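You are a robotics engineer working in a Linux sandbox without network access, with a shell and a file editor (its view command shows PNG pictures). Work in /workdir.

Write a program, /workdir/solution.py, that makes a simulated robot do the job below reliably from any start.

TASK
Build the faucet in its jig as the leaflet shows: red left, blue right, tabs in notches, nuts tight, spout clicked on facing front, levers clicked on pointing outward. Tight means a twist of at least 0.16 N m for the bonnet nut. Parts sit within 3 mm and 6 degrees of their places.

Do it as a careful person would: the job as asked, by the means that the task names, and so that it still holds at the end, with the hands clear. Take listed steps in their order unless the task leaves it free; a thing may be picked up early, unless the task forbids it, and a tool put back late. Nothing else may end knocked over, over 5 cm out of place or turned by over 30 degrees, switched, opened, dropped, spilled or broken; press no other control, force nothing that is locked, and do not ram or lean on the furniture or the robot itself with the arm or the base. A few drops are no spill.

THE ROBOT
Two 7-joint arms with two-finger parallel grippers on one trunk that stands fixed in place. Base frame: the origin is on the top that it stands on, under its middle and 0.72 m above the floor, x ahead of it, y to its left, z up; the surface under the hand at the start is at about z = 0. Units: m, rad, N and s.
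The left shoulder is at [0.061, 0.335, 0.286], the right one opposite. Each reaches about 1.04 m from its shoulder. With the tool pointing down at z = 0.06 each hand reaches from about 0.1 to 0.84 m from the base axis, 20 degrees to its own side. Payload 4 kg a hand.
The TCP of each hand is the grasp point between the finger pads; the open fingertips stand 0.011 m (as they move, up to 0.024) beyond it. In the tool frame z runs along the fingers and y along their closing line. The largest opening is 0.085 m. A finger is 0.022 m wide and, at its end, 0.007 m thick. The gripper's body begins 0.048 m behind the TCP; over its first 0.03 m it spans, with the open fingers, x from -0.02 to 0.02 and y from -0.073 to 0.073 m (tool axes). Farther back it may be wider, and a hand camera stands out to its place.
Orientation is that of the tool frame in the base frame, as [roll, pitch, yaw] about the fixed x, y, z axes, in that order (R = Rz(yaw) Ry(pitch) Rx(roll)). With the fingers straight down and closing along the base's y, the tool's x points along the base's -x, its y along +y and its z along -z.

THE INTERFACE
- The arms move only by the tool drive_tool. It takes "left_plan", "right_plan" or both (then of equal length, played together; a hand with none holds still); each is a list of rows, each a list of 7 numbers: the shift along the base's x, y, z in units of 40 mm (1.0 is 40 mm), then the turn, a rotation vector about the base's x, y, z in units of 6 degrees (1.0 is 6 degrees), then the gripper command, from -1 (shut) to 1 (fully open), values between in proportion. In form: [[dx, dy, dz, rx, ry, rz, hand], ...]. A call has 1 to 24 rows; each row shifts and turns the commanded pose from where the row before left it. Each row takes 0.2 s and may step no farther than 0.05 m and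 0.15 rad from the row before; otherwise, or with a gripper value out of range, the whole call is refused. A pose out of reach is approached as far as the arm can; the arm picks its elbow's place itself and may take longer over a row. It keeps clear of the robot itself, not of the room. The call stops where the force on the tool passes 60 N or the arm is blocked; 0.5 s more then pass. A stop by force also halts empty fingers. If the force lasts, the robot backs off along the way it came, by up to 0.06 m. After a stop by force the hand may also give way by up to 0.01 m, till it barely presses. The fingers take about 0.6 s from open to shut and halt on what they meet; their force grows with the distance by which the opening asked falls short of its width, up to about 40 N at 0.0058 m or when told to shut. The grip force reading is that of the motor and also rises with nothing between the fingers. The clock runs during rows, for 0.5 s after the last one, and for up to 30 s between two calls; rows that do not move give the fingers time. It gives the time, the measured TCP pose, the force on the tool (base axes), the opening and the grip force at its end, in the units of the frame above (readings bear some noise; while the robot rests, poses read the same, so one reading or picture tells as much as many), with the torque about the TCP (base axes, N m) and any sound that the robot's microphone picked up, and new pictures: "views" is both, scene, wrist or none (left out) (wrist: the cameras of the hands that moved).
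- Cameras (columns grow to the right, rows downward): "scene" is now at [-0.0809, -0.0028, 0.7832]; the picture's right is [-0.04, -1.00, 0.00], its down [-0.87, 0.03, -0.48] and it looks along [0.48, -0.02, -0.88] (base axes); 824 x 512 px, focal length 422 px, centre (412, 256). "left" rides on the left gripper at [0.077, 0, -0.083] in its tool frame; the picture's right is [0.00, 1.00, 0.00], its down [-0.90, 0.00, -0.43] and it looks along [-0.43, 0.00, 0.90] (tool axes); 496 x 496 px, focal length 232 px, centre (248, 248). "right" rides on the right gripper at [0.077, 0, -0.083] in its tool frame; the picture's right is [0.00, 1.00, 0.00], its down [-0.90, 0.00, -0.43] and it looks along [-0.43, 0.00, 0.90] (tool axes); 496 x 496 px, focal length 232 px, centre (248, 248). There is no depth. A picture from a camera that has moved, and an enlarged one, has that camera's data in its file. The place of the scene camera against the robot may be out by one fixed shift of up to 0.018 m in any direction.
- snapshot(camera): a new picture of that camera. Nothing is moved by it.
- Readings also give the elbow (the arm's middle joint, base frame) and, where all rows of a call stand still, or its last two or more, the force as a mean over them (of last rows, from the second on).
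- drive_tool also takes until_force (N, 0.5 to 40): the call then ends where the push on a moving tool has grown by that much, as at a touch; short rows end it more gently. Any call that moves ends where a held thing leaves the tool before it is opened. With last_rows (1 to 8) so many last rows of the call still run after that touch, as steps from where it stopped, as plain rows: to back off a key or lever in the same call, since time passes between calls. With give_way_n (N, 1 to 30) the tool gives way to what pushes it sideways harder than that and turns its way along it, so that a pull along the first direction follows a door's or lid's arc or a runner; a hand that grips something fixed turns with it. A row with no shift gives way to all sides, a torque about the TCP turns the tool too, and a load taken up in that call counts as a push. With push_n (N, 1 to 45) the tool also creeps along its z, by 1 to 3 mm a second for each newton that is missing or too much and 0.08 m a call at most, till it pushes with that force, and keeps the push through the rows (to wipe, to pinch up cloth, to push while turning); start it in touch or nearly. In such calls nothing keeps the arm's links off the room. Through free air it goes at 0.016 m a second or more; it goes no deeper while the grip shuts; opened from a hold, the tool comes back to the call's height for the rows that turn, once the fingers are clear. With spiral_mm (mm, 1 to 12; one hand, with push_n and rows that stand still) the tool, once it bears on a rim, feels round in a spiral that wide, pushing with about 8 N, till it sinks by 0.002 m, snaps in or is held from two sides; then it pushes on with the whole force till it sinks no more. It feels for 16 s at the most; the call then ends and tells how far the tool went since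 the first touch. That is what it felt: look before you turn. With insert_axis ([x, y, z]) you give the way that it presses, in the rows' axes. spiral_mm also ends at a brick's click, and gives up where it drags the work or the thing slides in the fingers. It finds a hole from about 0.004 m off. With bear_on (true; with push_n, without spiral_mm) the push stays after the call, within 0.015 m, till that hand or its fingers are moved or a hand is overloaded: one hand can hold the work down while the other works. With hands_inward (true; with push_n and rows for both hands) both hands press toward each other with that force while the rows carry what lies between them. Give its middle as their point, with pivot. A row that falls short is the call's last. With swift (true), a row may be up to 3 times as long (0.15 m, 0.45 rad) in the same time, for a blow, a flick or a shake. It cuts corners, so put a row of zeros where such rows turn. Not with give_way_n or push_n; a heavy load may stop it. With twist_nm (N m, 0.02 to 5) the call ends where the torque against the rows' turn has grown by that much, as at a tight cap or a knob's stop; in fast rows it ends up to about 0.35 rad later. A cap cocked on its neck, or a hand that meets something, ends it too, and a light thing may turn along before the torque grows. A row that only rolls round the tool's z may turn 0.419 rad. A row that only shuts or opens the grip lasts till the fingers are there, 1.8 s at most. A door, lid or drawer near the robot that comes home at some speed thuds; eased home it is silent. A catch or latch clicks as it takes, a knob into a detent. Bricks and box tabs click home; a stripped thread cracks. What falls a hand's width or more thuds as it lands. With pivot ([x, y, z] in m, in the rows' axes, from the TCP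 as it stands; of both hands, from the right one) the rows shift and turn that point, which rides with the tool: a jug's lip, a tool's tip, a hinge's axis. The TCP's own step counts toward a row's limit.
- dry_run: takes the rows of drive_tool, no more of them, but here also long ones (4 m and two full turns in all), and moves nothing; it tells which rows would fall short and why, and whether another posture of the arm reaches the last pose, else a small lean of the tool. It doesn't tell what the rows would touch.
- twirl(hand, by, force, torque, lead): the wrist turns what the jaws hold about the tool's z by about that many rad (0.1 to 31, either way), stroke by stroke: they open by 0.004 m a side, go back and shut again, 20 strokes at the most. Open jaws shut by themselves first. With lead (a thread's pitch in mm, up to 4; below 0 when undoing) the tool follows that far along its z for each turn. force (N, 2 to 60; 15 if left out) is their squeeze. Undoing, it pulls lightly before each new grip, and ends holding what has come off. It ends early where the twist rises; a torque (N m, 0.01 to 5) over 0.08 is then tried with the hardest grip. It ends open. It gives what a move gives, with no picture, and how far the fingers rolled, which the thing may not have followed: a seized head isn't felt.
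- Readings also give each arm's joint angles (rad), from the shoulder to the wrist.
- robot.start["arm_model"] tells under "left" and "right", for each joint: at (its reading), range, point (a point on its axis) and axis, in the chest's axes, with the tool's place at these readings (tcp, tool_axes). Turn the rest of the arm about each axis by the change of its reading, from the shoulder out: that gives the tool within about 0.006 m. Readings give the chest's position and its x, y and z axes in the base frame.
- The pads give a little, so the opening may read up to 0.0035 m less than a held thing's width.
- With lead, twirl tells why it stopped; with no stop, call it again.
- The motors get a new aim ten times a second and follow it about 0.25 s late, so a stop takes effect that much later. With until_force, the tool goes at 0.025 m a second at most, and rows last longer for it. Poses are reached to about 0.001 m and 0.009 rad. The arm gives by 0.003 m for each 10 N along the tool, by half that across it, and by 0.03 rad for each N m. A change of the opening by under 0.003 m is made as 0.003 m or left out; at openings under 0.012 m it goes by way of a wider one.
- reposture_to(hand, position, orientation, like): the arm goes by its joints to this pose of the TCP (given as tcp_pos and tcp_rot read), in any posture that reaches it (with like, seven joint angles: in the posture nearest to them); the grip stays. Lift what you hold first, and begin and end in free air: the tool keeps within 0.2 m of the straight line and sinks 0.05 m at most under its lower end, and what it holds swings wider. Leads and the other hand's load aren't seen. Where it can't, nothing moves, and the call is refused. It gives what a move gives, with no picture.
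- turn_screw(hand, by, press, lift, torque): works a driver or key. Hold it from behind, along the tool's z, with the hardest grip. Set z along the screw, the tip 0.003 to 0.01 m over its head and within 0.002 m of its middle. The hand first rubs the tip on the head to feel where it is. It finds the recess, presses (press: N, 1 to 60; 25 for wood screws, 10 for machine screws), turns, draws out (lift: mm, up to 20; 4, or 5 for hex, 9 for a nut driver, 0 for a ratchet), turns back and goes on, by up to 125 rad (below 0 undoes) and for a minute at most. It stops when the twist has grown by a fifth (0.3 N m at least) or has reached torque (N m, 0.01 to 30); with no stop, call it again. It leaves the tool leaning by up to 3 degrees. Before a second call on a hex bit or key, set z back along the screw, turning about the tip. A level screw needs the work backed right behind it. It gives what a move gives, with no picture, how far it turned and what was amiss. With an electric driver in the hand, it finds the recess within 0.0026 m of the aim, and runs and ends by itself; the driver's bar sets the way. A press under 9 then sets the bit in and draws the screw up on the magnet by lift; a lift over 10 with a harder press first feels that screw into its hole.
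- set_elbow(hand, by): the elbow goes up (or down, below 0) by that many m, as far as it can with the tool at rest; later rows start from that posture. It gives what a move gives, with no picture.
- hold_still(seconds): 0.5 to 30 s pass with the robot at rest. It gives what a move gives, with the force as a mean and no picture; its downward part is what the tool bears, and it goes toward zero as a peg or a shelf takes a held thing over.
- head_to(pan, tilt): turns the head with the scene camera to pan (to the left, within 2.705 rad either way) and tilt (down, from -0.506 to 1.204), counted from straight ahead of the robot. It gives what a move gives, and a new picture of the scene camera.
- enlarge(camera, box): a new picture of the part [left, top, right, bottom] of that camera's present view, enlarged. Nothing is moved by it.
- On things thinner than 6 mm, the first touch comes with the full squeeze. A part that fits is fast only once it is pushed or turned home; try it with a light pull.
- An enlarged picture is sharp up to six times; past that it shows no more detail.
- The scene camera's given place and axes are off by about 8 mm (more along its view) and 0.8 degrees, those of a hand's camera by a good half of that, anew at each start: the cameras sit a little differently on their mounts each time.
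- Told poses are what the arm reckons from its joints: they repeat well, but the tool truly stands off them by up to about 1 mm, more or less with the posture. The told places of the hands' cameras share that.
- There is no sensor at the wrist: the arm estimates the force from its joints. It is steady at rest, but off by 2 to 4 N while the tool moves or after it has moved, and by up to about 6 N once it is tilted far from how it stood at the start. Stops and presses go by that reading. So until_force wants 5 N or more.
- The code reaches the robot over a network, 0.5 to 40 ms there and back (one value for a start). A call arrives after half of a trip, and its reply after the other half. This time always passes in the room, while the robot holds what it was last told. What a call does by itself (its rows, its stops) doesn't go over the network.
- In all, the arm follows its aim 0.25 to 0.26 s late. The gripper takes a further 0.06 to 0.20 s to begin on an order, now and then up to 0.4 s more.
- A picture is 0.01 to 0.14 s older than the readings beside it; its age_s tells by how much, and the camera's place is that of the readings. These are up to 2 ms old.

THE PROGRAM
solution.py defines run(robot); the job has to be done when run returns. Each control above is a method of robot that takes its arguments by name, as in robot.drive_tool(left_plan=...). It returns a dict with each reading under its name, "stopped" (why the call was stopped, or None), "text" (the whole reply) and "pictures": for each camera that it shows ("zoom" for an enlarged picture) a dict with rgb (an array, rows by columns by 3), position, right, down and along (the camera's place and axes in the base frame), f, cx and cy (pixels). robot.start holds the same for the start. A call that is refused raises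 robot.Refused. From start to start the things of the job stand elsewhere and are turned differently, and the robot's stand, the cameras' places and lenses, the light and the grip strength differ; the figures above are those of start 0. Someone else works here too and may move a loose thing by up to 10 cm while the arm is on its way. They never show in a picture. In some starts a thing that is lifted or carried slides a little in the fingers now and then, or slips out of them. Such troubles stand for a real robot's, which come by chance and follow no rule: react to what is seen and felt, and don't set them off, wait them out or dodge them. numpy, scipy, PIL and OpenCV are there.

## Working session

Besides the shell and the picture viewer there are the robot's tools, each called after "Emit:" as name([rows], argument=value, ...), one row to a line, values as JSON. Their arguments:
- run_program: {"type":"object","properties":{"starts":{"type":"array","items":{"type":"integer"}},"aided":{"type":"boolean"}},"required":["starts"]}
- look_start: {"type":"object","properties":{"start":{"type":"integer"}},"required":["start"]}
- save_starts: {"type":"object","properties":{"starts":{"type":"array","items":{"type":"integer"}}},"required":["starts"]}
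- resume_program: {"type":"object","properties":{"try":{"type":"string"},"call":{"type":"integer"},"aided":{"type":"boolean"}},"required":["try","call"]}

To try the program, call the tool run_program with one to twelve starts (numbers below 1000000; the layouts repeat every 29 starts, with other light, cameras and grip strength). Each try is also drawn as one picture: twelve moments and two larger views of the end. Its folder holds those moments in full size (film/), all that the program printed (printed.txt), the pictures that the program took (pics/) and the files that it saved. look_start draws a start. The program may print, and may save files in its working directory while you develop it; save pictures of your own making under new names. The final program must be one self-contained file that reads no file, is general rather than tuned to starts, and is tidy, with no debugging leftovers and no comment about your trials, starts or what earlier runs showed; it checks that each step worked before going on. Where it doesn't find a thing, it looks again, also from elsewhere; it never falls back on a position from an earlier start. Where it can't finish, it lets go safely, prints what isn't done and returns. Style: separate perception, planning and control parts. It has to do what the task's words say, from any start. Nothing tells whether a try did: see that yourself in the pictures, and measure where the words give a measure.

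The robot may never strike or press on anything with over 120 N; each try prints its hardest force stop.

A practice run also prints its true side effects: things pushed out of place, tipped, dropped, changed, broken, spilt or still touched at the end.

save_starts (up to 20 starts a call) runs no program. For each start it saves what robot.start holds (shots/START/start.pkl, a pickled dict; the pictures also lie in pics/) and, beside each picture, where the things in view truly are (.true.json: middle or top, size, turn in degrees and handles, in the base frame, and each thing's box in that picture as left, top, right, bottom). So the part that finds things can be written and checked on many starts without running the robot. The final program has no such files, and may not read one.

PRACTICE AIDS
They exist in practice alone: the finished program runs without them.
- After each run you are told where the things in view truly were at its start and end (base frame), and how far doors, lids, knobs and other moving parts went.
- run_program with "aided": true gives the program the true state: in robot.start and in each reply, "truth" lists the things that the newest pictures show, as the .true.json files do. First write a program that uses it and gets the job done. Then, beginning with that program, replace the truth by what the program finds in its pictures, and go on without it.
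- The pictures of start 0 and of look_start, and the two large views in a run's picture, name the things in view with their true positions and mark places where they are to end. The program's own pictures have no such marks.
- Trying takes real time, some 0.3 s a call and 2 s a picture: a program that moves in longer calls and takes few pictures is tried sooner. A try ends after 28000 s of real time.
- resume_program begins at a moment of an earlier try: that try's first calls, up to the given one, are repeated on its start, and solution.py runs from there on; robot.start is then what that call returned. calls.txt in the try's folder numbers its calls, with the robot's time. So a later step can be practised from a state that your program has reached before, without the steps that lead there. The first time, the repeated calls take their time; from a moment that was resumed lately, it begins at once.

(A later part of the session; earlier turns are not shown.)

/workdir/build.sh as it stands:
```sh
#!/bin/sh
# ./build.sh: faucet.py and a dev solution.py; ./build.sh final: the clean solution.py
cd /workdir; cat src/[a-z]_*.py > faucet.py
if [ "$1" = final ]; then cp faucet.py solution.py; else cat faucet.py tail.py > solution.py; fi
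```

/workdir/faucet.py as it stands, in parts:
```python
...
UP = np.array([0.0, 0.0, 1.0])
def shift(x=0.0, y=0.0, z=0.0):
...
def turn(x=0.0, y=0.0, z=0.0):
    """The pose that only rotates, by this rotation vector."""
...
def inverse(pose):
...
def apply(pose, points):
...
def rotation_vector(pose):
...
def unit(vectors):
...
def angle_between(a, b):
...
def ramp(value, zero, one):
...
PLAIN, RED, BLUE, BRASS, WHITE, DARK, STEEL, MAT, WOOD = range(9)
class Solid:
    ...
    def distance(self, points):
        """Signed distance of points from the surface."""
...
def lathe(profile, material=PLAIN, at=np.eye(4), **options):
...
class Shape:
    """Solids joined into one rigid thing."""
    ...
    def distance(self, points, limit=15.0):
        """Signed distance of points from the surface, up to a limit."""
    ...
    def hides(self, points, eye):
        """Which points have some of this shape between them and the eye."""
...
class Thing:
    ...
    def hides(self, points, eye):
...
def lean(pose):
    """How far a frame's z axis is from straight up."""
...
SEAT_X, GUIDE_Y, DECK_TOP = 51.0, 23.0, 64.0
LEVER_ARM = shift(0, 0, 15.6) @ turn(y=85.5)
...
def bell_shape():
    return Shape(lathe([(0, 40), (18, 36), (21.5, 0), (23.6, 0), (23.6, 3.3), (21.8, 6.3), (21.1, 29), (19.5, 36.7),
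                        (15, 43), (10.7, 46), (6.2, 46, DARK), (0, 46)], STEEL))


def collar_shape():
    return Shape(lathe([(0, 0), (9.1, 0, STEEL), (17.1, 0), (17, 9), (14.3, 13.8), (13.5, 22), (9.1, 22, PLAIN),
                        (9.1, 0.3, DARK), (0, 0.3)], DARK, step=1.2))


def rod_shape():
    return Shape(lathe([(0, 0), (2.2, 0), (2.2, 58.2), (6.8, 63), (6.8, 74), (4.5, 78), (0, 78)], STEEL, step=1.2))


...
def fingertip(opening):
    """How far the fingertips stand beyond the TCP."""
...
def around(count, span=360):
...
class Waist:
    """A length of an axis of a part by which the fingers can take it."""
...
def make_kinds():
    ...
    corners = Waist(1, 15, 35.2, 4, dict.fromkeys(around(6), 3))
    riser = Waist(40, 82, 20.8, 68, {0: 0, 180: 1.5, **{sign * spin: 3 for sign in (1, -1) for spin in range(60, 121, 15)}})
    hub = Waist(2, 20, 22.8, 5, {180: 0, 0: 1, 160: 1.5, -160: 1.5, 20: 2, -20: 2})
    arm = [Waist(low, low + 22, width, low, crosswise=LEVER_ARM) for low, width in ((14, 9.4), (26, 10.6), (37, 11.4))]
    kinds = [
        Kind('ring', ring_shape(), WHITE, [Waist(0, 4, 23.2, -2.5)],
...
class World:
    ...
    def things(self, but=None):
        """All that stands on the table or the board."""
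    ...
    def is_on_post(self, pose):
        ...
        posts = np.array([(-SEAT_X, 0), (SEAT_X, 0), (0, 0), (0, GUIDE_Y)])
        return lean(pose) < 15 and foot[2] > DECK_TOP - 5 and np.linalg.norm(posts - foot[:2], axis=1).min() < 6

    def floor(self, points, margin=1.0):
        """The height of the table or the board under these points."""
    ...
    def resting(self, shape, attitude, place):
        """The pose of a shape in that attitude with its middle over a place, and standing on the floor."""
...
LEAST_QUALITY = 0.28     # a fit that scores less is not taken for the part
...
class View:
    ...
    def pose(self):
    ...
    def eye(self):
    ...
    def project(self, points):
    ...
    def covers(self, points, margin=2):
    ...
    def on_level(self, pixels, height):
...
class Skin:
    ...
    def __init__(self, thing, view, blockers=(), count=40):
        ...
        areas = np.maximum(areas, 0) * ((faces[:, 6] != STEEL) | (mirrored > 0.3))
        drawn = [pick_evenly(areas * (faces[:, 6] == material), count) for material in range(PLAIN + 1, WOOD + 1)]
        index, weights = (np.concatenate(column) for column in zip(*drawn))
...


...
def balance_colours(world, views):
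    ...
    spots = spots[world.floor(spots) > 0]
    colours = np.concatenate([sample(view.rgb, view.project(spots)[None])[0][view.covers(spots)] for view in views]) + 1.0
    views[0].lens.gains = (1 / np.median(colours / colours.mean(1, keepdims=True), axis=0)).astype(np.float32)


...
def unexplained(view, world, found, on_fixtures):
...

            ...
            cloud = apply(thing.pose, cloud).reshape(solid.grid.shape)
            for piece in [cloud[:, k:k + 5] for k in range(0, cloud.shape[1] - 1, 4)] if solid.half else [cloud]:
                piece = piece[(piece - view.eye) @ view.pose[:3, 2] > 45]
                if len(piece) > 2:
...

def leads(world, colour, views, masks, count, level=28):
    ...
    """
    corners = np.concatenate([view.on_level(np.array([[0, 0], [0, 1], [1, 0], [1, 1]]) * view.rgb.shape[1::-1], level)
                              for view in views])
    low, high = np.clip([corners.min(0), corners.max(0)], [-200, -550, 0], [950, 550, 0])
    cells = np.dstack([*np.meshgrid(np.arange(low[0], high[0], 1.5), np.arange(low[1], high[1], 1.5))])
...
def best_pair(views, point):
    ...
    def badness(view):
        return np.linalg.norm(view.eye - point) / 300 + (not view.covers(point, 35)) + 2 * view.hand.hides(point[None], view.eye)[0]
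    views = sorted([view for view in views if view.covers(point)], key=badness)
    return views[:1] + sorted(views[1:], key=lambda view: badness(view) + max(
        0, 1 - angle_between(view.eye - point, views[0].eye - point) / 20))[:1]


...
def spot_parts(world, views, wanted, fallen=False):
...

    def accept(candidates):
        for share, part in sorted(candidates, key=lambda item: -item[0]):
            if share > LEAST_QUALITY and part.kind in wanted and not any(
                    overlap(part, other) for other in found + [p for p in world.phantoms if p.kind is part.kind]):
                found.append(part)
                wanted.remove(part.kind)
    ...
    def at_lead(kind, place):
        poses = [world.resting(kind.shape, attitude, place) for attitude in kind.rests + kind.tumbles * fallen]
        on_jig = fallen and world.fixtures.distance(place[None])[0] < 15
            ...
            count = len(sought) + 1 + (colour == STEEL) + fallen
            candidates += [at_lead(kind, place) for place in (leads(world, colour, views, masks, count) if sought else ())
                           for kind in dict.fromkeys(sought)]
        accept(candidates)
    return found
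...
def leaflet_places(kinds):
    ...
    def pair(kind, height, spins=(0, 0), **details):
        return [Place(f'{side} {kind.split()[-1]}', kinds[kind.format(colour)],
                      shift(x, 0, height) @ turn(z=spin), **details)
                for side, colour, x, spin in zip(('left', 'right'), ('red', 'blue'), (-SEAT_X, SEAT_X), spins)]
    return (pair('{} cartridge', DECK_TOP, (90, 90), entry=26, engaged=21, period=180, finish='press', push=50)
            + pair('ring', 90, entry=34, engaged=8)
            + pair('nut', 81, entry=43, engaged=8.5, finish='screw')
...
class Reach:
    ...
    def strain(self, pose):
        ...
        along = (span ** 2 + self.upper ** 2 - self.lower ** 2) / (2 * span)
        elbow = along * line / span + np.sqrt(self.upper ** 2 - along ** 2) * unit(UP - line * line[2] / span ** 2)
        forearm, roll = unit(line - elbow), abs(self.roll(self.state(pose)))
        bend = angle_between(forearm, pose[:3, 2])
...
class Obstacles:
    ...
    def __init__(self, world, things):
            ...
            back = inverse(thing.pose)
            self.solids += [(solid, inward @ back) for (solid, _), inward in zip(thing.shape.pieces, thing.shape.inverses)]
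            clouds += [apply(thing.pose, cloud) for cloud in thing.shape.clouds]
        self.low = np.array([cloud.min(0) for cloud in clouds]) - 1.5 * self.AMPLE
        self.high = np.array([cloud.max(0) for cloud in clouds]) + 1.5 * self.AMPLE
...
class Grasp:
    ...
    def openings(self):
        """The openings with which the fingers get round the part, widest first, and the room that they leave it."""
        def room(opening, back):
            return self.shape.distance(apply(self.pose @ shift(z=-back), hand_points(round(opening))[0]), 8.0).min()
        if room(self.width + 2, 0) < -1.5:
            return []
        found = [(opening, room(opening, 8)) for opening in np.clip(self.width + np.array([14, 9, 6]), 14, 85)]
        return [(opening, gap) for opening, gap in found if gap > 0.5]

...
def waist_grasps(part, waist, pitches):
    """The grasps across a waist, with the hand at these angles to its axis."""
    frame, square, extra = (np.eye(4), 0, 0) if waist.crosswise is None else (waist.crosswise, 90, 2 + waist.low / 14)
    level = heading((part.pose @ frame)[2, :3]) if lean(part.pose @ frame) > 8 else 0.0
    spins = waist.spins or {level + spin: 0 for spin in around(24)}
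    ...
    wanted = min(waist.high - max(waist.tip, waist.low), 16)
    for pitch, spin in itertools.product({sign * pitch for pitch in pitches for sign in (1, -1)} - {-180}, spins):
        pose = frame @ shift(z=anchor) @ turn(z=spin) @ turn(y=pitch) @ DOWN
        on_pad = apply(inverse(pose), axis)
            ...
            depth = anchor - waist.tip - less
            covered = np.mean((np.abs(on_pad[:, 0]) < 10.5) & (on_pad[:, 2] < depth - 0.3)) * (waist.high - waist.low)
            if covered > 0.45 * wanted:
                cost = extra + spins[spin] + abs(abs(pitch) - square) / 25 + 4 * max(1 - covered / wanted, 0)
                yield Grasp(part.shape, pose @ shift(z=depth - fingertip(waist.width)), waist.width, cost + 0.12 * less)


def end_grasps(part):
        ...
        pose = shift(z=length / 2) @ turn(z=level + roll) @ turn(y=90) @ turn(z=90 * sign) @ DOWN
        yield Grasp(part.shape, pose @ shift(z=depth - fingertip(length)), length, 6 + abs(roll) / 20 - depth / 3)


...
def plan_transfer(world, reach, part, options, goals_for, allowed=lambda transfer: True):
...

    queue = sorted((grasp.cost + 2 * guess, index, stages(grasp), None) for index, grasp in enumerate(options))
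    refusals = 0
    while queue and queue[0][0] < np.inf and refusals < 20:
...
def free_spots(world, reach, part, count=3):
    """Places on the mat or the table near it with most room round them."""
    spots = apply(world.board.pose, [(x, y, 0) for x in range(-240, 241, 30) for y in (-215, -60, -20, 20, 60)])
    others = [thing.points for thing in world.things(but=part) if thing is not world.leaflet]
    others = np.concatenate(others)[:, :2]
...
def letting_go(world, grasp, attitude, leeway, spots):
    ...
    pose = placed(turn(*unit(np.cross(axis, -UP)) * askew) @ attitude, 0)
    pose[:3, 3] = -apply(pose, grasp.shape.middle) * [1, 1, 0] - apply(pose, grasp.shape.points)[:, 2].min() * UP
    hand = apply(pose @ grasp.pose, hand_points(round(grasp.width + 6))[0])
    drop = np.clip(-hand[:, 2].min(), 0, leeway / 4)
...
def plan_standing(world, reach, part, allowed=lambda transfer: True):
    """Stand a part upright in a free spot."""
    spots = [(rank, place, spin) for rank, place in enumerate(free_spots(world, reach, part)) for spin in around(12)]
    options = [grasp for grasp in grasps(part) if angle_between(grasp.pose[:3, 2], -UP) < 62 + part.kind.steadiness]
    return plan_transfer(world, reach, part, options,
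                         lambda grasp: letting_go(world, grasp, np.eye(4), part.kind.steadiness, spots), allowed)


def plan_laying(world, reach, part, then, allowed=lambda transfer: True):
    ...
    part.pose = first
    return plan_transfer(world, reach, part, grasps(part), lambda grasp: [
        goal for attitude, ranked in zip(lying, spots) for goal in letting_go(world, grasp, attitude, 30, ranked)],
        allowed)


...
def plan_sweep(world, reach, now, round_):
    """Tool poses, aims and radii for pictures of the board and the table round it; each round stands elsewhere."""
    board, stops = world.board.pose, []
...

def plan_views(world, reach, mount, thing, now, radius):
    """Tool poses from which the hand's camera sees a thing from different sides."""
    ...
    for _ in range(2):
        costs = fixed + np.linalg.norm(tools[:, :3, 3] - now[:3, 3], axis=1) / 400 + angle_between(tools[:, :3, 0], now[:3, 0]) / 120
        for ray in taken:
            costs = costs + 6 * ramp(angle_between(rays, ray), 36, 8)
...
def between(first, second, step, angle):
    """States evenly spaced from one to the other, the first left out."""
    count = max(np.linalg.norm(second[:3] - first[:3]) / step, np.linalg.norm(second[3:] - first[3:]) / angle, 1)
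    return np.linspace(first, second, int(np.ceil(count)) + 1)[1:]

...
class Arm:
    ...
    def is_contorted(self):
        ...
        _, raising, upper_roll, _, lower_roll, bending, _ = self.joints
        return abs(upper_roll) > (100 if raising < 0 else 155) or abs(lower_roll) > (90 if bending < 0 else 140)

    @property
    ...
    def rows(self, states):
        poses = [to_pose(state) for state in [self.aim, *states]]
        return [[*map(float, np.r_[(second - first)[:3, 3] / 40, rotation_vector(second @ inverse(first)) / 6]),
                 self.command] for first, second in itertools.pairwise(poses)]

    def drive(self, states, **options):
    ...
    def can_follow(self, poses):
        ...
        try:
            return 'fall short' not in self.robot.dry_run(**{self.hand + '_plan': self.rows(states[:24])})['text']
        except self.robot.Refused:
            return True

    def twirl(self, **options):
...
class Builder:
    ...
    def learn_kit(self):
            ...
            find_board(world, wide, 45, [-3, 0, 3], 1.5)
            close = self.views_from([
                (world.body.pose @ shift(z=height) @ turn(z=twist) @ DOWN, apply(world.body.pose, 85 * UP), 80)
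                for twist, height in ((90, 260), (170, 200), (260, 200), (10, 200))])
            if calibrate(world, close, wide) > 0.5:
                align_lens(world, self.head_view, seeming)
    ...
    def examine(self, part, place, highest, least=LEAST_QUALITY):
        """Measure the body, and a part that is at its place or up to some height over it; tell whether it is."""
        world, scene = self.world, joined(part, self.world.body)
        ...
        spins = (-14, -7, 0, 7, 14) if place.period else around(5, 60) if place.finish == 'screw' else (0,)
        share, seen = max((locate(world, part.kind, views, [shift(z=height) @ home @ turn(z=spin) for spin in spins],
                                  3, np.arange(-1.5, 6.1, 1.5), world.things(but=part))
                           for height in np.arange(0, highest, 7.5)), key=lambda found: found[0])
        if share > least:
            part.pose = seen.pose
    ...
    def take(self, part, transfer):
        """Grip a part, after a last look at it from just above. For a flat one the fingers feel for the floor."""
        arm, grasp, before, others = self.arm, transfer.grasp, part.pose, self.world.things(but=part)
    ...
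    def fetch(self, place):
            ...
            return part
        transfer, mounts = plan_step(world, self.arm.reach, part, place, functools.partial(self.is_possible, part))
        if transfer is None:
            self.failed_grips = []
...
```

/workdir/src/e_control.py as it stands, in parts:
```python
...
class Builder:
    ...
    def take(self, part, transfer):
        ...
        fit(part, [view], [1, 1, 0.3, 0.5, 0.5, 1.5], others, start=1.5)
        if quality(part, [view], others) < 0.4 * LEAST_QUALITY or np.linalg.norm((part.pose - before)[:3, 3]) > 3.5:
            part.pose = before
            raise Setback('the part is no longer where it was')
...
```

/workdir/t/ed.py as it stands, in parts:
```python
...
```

```bash
cd /workdir; export OPENBLAS_NUM_THREADS=1 PYTHONPATH=$PYTHONPATH:/workdir; cat > t/e11.py <<'E'
from ed import rep
rep('b',
'''    return Shape(lathe([(0, 40), (18, 36), (21.5, 0), (23.6, 0), (23.6, 3.3), (21.8, 6.3), (21.1, 29), (19.5, 36.7),
                        (15, 43), (10.7, 46),''','''    return Shape(lathe([(0, 40), (18, 36), (21.5, 0), (23.6, 0), (23.6, 3.3), (21.8, 6.3), (21.1, 29),
                        (19.5, 36.7), (15, 43), (10.7, 46),''',
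'''(14.3, 13.8), (13.5, 22), (9.1, 22, PLAIN),
                        (9.1, 0.3''','''(14.3, 13.8), (13.5, 22),
                        (9.1, 22, PLAIN), (9.1, 0.3''',
'''(4.5, 78), (0, 78)], STEEL, step=1.2))''','''(4.5, 78), (0, 78)],
                       STEEL, step=1.2))''',
'''    riser = Waist(40, 82, 20.8, 68, {0: 0, 180: 1.5, **{sign * spin: 3 for sign in (1, -1) for spin in range(60, 121, 15)}})
''','''    sideways = {sign * spin: 3 for sign in (1, -1) for spin in range(60, 121, 15)}
    riser = Waist(40, 82, 20.8, 68, {0: 0, 180: 1.5, **sideways})
''',
'''crosswise=LEVER_ARM) for low, width in''','''crosswise=LEVER_ARM)
           for low, width in''',
'''        return lean(pose) < 15 and foot[2] > DECK_TOP - 5 and np.linalg.norm(posts - foot[:2], axis=1).min() < 6
''','''        sideways = np.linalg.norm(posts - foot[:2], axis=1).min()
        return lean(pose) < 15 and foot[2] > DECK_TOP - 5 and sideways < 6
''')
rep('c',
'''count) for material in range(PLAIN + 1, WOOD + 1)]''','''count) for material in range(RED, WOOD + 1)]''',
'''    colours = np.concatenate([sample(view.rgb, view.project(spots)[None])[0][view.covers(spots)] for view in views]) + 1.0
''','''    colours = 1.0 + np.concatenate([sample(view.rgb, view.project(spots)[None])[0][view.covers(spots)]
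                                    for view in views])
''',
'''            for piece in [cloud[:, k:k + 5] for k in range(0, cloud.shape[1] - 1, 4)] if solid.half else [cloud]:
''','''            bends = [cloud[:, k:k + 5] for k in range(0, cloud.shape[1] - 1, 4)]
            for piece in bends if solid.half else [cloud]:
''',
'''    corners = np.concatenate([view.on_level(np.array([[0, 0], [0, 1], [1, 0], [1, 1]]) * view.rgb.shape[1::-1], level)
                              for view in views])
''','''    square = np.array([[0, 0], [0, 1], [1, 0], [1, 1]])
    corners = np.concatenate([view.on_level(square * view.rgb.shape[1::-1], level) for view in views])
''',
'''        return np.linalg.norm(view.eye - point) / 300 + (not view.covers(point, 35)) + 2 * view.hand.hides(point[None], view.eye)[0]
    views = sorted([view for view in views if view.covers(point)], key=badness)
    return views[:1] + sorted(views[1:], key=lambda view: badness(view) + max(
        0, 1 - angle_between(view.eye - point, views[0].eye - point) / 20))[:1]
''','''        hidden = view.hand.hides(point[None], view.eye)[0]
        return np.linalg.norm(view.eye - point) / 300 + (not view.covers(point, 35)) + 2 * hidden

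    def sameness(view):
        return ramp(angle_between(view.eye - point, views[0].eye - point), 20, 0)

    views = sorted([view for view in views if view.covers(point)], key=badness)
    return views[:1] + sorted(views[1:], key=lambda view: badness(view) + sameness(view))[:1]
''',
'''            if share > LEAST_QUALITY and part.kind in wanted and not any(
                    overlap(part, other) for other in found + [p for p in world.phantoms if p.kind is part.kind]):
''','''            if share > LEAST_QUALITY and part.kind in wanted and is_new(part):
''',
'''    def accept(candidates):
''','''    def is_new(part):
        phantoms = [phantom for phantom in world.phantoms if phantom.kind is part.kind]
        return not any(overlap(part, other) for other in found + phantoms)

    def accept(candidates):
''',
'''        poses = [world.resting(kind.shape, attitude, place) for attitude in kind.rests + kind.tumbles * fallen]''',
'''        poses = [world.resting(kind.shape, pose, place) for pose in kind.rests + kind.tumbles * fallen]''',
'''            candidates += [at_lead(kind, place) for place in (leads(world, colour, views, masks, count) if sought else ())
                           for kind in dict.fromkeys(sought)]
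''','''            places = leads(world, colour, views, masks, count) if sought else []
            candidates += [at_lead(kind, place) for place in places for kind in dict.fromkeys(sought)]
''')
rep('d',
'''        return [Place(f'{side} {kind.split()[-1]}', kinds[kind.format(colour)],
                      shift(x, 0, height) @ turn(z=spin), **details)
                for side, colour, x, spin in zip(('left', 'right'), ('red', 'blue'), (-SEAT_X, SEAT_X), spins)]
    return (pair('{} cartridge', DECK_TOP, (90, 90), entry=26, engaged=21, period=180, finish='press', push=50)
''','''        sides = ('left', 'red', -SEAT_X), ('right', 'blue', SEAT_X)
        return [Place(f'{side} {kind.split()[-1]}', kinds[kind.format(colour)],
                      shift(x, 0, height) @ turn(z=spin), **details)
                for (side, colour, x), spin in zip(sides, spins)]

    return (pair('{} cartridge', DECK_TOP, (90, 90), entry=26, engaged=21, period=180,
                 finish='press', push=50)
''',
'''        elbow = along * line / span + np.sqrt(self.upper ** 2 - along ** 2) * unit(UP - line * line[2] / span ** 2)
''','''        upward = unit(UP - line * line[2] / span ** 2)
        elbow = along * line / span + np.sqrt(self.upper ** 2 - along ** 2) * upward
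''',
'''            self.solids += [(solid, inward @ back) for (solid, _), inward in zip(thing.shape.pieces, thing.shape.inverses)]
''','''            self.solids += [(solid, inward @ back)
                            for (solid, _), inward in zip(thing.shape.pieces, thing.shape.inverses)]
''',
'''        """The openings with which the fingers get round the part, widest first, and the room that they leave it."""
        def room(opening, back):
            return self.shape.distance(apply(self.pose @ shift(z=-back), hand_points(round(opening))[0]), 8.0).min()
        if room(self.width + 2, 0) < -1.5:
            return []
        found = [(opening, room(opening, 8)) for opening in np.clip(self.width + np.array([14, 9, 6]), 14, 85)]
''','''        """The openings with which the fingers get round the part, widest first, and the room left."""
        def room(opening, back):
            hand = apply(self.pose @ shift(z=-back), hand_points(round(opening))[0])
            return self.shape.distance(hand, 8.0).min()

        if room(self.width + 2, 0) < -1.5:
            return []
        found = [(opening, room(opening, 8)) for opening in np.clip(np.add(self.width, [14, 9, 6]), 14, 85)]
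''',
'''    frame, square, extra = (np.eye(4), 0, 0) if waist.crosswise is None else (waist.crosswise, 90, 2 + waist.low / 14)
''','''    frame, square, extra = np.eye(4), 0, 0
    if waist.crosswise is not None:
        frame, square, extra = waist.crosswise, 90, 2 + waist.low / 14
''',
'''    for pitch, spin in itertools.product({sign * pitch for pitch in pitches for sign in (1, -1)} - {-180}, spins):
''','''    pitches = {sign * pitch for pitch in pitches for sign in (1, -1)} - {-180}
    for pitch, spin in itertools.product(pitches, spins):
''',
'''            covered = np.mean((np.abs(on_pad[:, 0]) < 10.5) & (on_pad[:, 2] < depth - 0.3)) * (waist.high - waist.low)
''','''            between_pads = (np.abs(on_pad[:, 0]) < 10.5) & (on_pad[:, 2] < depth - 0.3)
            covered = between_pads.mean() * (waist.high - waist.low)
''',
'''                yield Grasp(part.shape, pose @ shift(z=depth - fingertip(waist.width)), waist.width, cost + 0.12 * less)
''','''                tool = pose @ shift(z=depth - fingertip(waist.width))
                yield Grasp(part.shape, tool, waist.width, cost + 0.12 * less)
''',
'''        yield Grasp(part.shape, pose @ shift(z=depth - fingertip(length)), length, 6 + abs(roll) / 20 - depth / 3)
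''','''        cost = 6 + abs(roll) / 20 - depth / 3
        yield Grasp(part.shape, pose @ shift(z=depth - fingertip(length)), length, cost)
''',
'''    queue = sorted((grasp.cost + 2 * guess, index, stages(grasp), None) for index, grasp in enumerate(options))
''','''    queue = sorted((grasp.cost + 2 * guess, k, stages(grasp), None) for k, grasp in enumerate(options))
''',
'''    spots = apply(world.board.pose, [(x, y, 0) for x in range(-240, 241, 30) for y in (-215, -60, -20, 20, 60)])
''','''    rows = -215, -60, -20, 20, 60
    spots = apply(world.board.pose, [(x, y, 0) for x in range(-240, 241, 30) for y in rows])
''',
'''    pose[:3, 3] = -apply(pose, grasp.shape.middle) * [1, 1, 0] - apply(pose, grasp.shape.points)[:, 2].min() * UP
''','''    pose[:3, 3] = -np.r_[apply(pose, grasp.shape.middle)[:2], apply(pose, grasp.shape.points)[:, 2].min()]
''',
'''    spots = [(rank, place, spin) for rank, place in enumerate(free_spots(world, reach, part)) for spin in around(12)]
    options = [grasp for grasp in grasps(part) if angle_between(grasp.pose[:3, 2], -UP) < 62 + part.kind.steadiness]
    return plan_transfer(world, reach, part, options,
                         lambda grasp: letting_go(world, grasp, np.eye(4), part.kind.steadiness, spots), allowed)
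''','''    places, leeway = free_spots(world, reach, part), part.kind.steadiness
    spots = [(rank, place, spin) for rank, place in enumerate(places) for spin in around(12)]
    options = [grasp for grasp in grasps(part) if angle_between(grasp.pose[:3, 2], -UP) < 62 + leeway]
    return plan_transfer(world, reach, part, options,
                         lambda grasp: letting_go(world, grasp, np.eye(4), leeway, spots), allowed)
''',
'''    return plan_transfer(world, reach, part, grasps(part), lambda grasp: [
        goal for attitude, ranked in zip(lying, spots) for goal in letting_go(world, grasp, attitude, 30, ranked)],
        allowed)
''','''
    def goals_for(grasp):
        return [goal for attitude, ranked in zip(lying, spots)
                for goal in letting_go(world, grasp, attitude, 30, ranked)]

    return plan_transfer(world, reach, part, grasps(part), goals_for, allowed)
''',
'''    """Tool poses, aims and radii for pictures of the board and the table round it; each round stands elsewhere."""''',
'''    """Tool poses, aims and radii for pictures of the board and round it; each round stands elsewhere."""''',
'''        costs = fixed + np.linalg.norm(tools[:, :3, 3] - now[:3, 3], axis=1) / 400 + angle_between(tools[:, :3, 0], now[:3, 0]) / 120
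''','''        costs = (fixed + np.linalg.norm(tools[:, :3, 3] - now[:3, 3], axis=1) / 400
                 + angle_between(tools[:, :3, 0], now[:3, 0]) / 120)
''',
'''    count = max(np.linalg.norm(second[:3] - first[:3]) / step, np.linalg.norm(second[3:] - first[3:]) / angle, 1)
''','''    change = second - first
    count = max(np.linalg.norm(change[:3]) / step, np.linalg.norm(change[3:]) / angle, 1)
''')
rep('e',
'''        return abs(upper_roll) > (100 if raising < 0 else 155) or abs(lower_roll) > (90 if bending < 0 else 140)
''','''        return (abs(upper_roll) > (100 if raising < 0 else 155)
                or abs(lower_roll) > (90 if bending < 0 else 140))
''',
'''        return [[*map(float, np.r_[(second - first)[:3, 3] / 40, rotation_vector(second @ inverse(first)) / 6]),
                 self.command] for first, second in itertools.pairwise(poses)]
''','''        return [np.r_[(second - first)[:3, 3] / 40, rotation_vector(second @ inverse(first)) / 6,
                      self.command].tolist() for first, second in itertools.pairwise(poses)]
''',
'''            return 'fall short' not in self.robot.dry_run(**{self.hand + '_plan': self.rows(states[:24])})['text']
        except self.robot.Refused:
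            return True
''','''            reply = self.robot.dry_run(**{self.hand + '_plan': self.rows(states[:24])})
        except self.robot.Refused:
            return True
        return 'fall short' not in reply['text']
''',
'''            close = self.views_from([
                (world.body.pose @ shift(z=height) @ turn(z=twist) @ DOWN, apply(world.body.pose, 85 * UP), 80)
                for twist, height in ((90, 260), (170, 200), (260, 200), (10, 200))])
''','''            close = self.views_from(plan_calibration(world))
''',
'''        """Measure the body, and a part that is at its place or up to some height over it; tell whether it is."""''',
'''        """Measure the body, and a part at its place or up to some height over it; tell if it is there."""''',
'''        share, seen = max((locate(world, part.kind, views, [shift(z=height) @ home @ turn(z=spin) for spin in spins],
                                  3, np.arange(-1.5, 6.1, 1.5), world.things(but=part))
                           for height in np.arange(0, highest, 7.5)), key=lambda found: found[0])
''','''        levels = [[shift(z=z) @ home @ turn(z=spin) for spin in spins] for z in np.arange(0, highest, 7.5)]
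        heights, others = np.arange(-1.5, 6.1, 1.5), world.things(but=part)
        share, seen = max((locate(world, part.kind, views, poses, 3, heights, others) for poses in levels),
                          key=lambda found: found[0])
''',
'''        """Grip a part, after a last look at it from just above. For a flat one the fingers feel for the floor."""''',
'''        """Grip a part, after a last look from just above. For a flat one the fingers feel for the floor."""''',
'''        if quality(part, [view], others) < 0.4 * LEAST_QUALITY or np.linalg.norm((part.pose - before)[:3, 3]) > 3.5:
''','''        moved = np.linalg.norm((part.pose - before)[:3, 3])
        if moved > 3.5 or quality(part, [view], others) < 0.4 * LEAST_QUALITY:
''',
'''        transfer, mounts = plan_step(world, self.arm.reach, part, place, functools.partial(self.is_possible, part))
''','''        allowed = functools.partial(self.is_possible, part)
        transfer, mounts = plan_step(world, self.arm.reach, part, place, allowed)
''')
rep('d','''def plan_views(''','''def plan_calibration(world):
    """Tool poses, aims and radii for pictures of the body from all sides."""
    body = world.body.pose
    return [(body @ shift(z=height) @ turn(z=twist) @ DOWN, apply(body, 85 * UP), 80)
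            for twist, height in ((90, 260), (170, 200), (260, 200), (10, 200))]


def plan_views(''')
E
cd t; python e11.py; cd ..; ./build.sh; awk 'length>110 {print FILENAME":"FNR": "$0}' src/*.py; python - <<'E'
import ast,re
s=open('faucet.py').read();t=ast.parse(s)
for n in ast.walk(t):
    if isinstance(n,(ast.FunctionDef,ast.ClassDef)) and len(re.findall(r'\b'+n.name+r'\b',s))<2: print('unused',n.name)
    if isinstance(n,ast.FunctionDef):
        names=[x.id for x in ast.walk(n) if isinstance(x,ast.Name) and isinstance(x.ctx,ast.Load)]
        for a in n.args.args:
            if a.arg not in names and a.arg!='self': print('unused arg',n.name,a.arg)
        for x in ast.walk(n):
            if isinstance(x,ast.Name) and isinstance(x.ctx,ast.Store) and x.id not in names and x.id!='_': print('unused var',n.name,x.id)
E
grep -n by_colour faucet.py; python t/t_route2.py 15 &  python t/t_route2.py 19; wait
```

```text
868:def search(shape, poses, evidence, moves, by_colour=True, blockers=()):
873:        scores = edges * skin ** by_colour
19 63 right cartridge S8 M0; collar S5 M4; left lever S5 M0
15 68 right cartridge S20 S8 M1; left lever M8
```

```bash
cd /workdir; sed -i 's/def search(shape, poses, evidence, moves, by_colour=True, blockers=()):/def search(shape, poses, evidence, moves, blockers=()):/; s/scores = edges \* skin \*\* by_colour/scores = edges * skin/' src/c_perception.py; ./build.sh; ls hook.py; python -c "import faucet"
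cp -r src t/src_030
```

```text
ls: cannot access 'hook.py': No such file or directory
```

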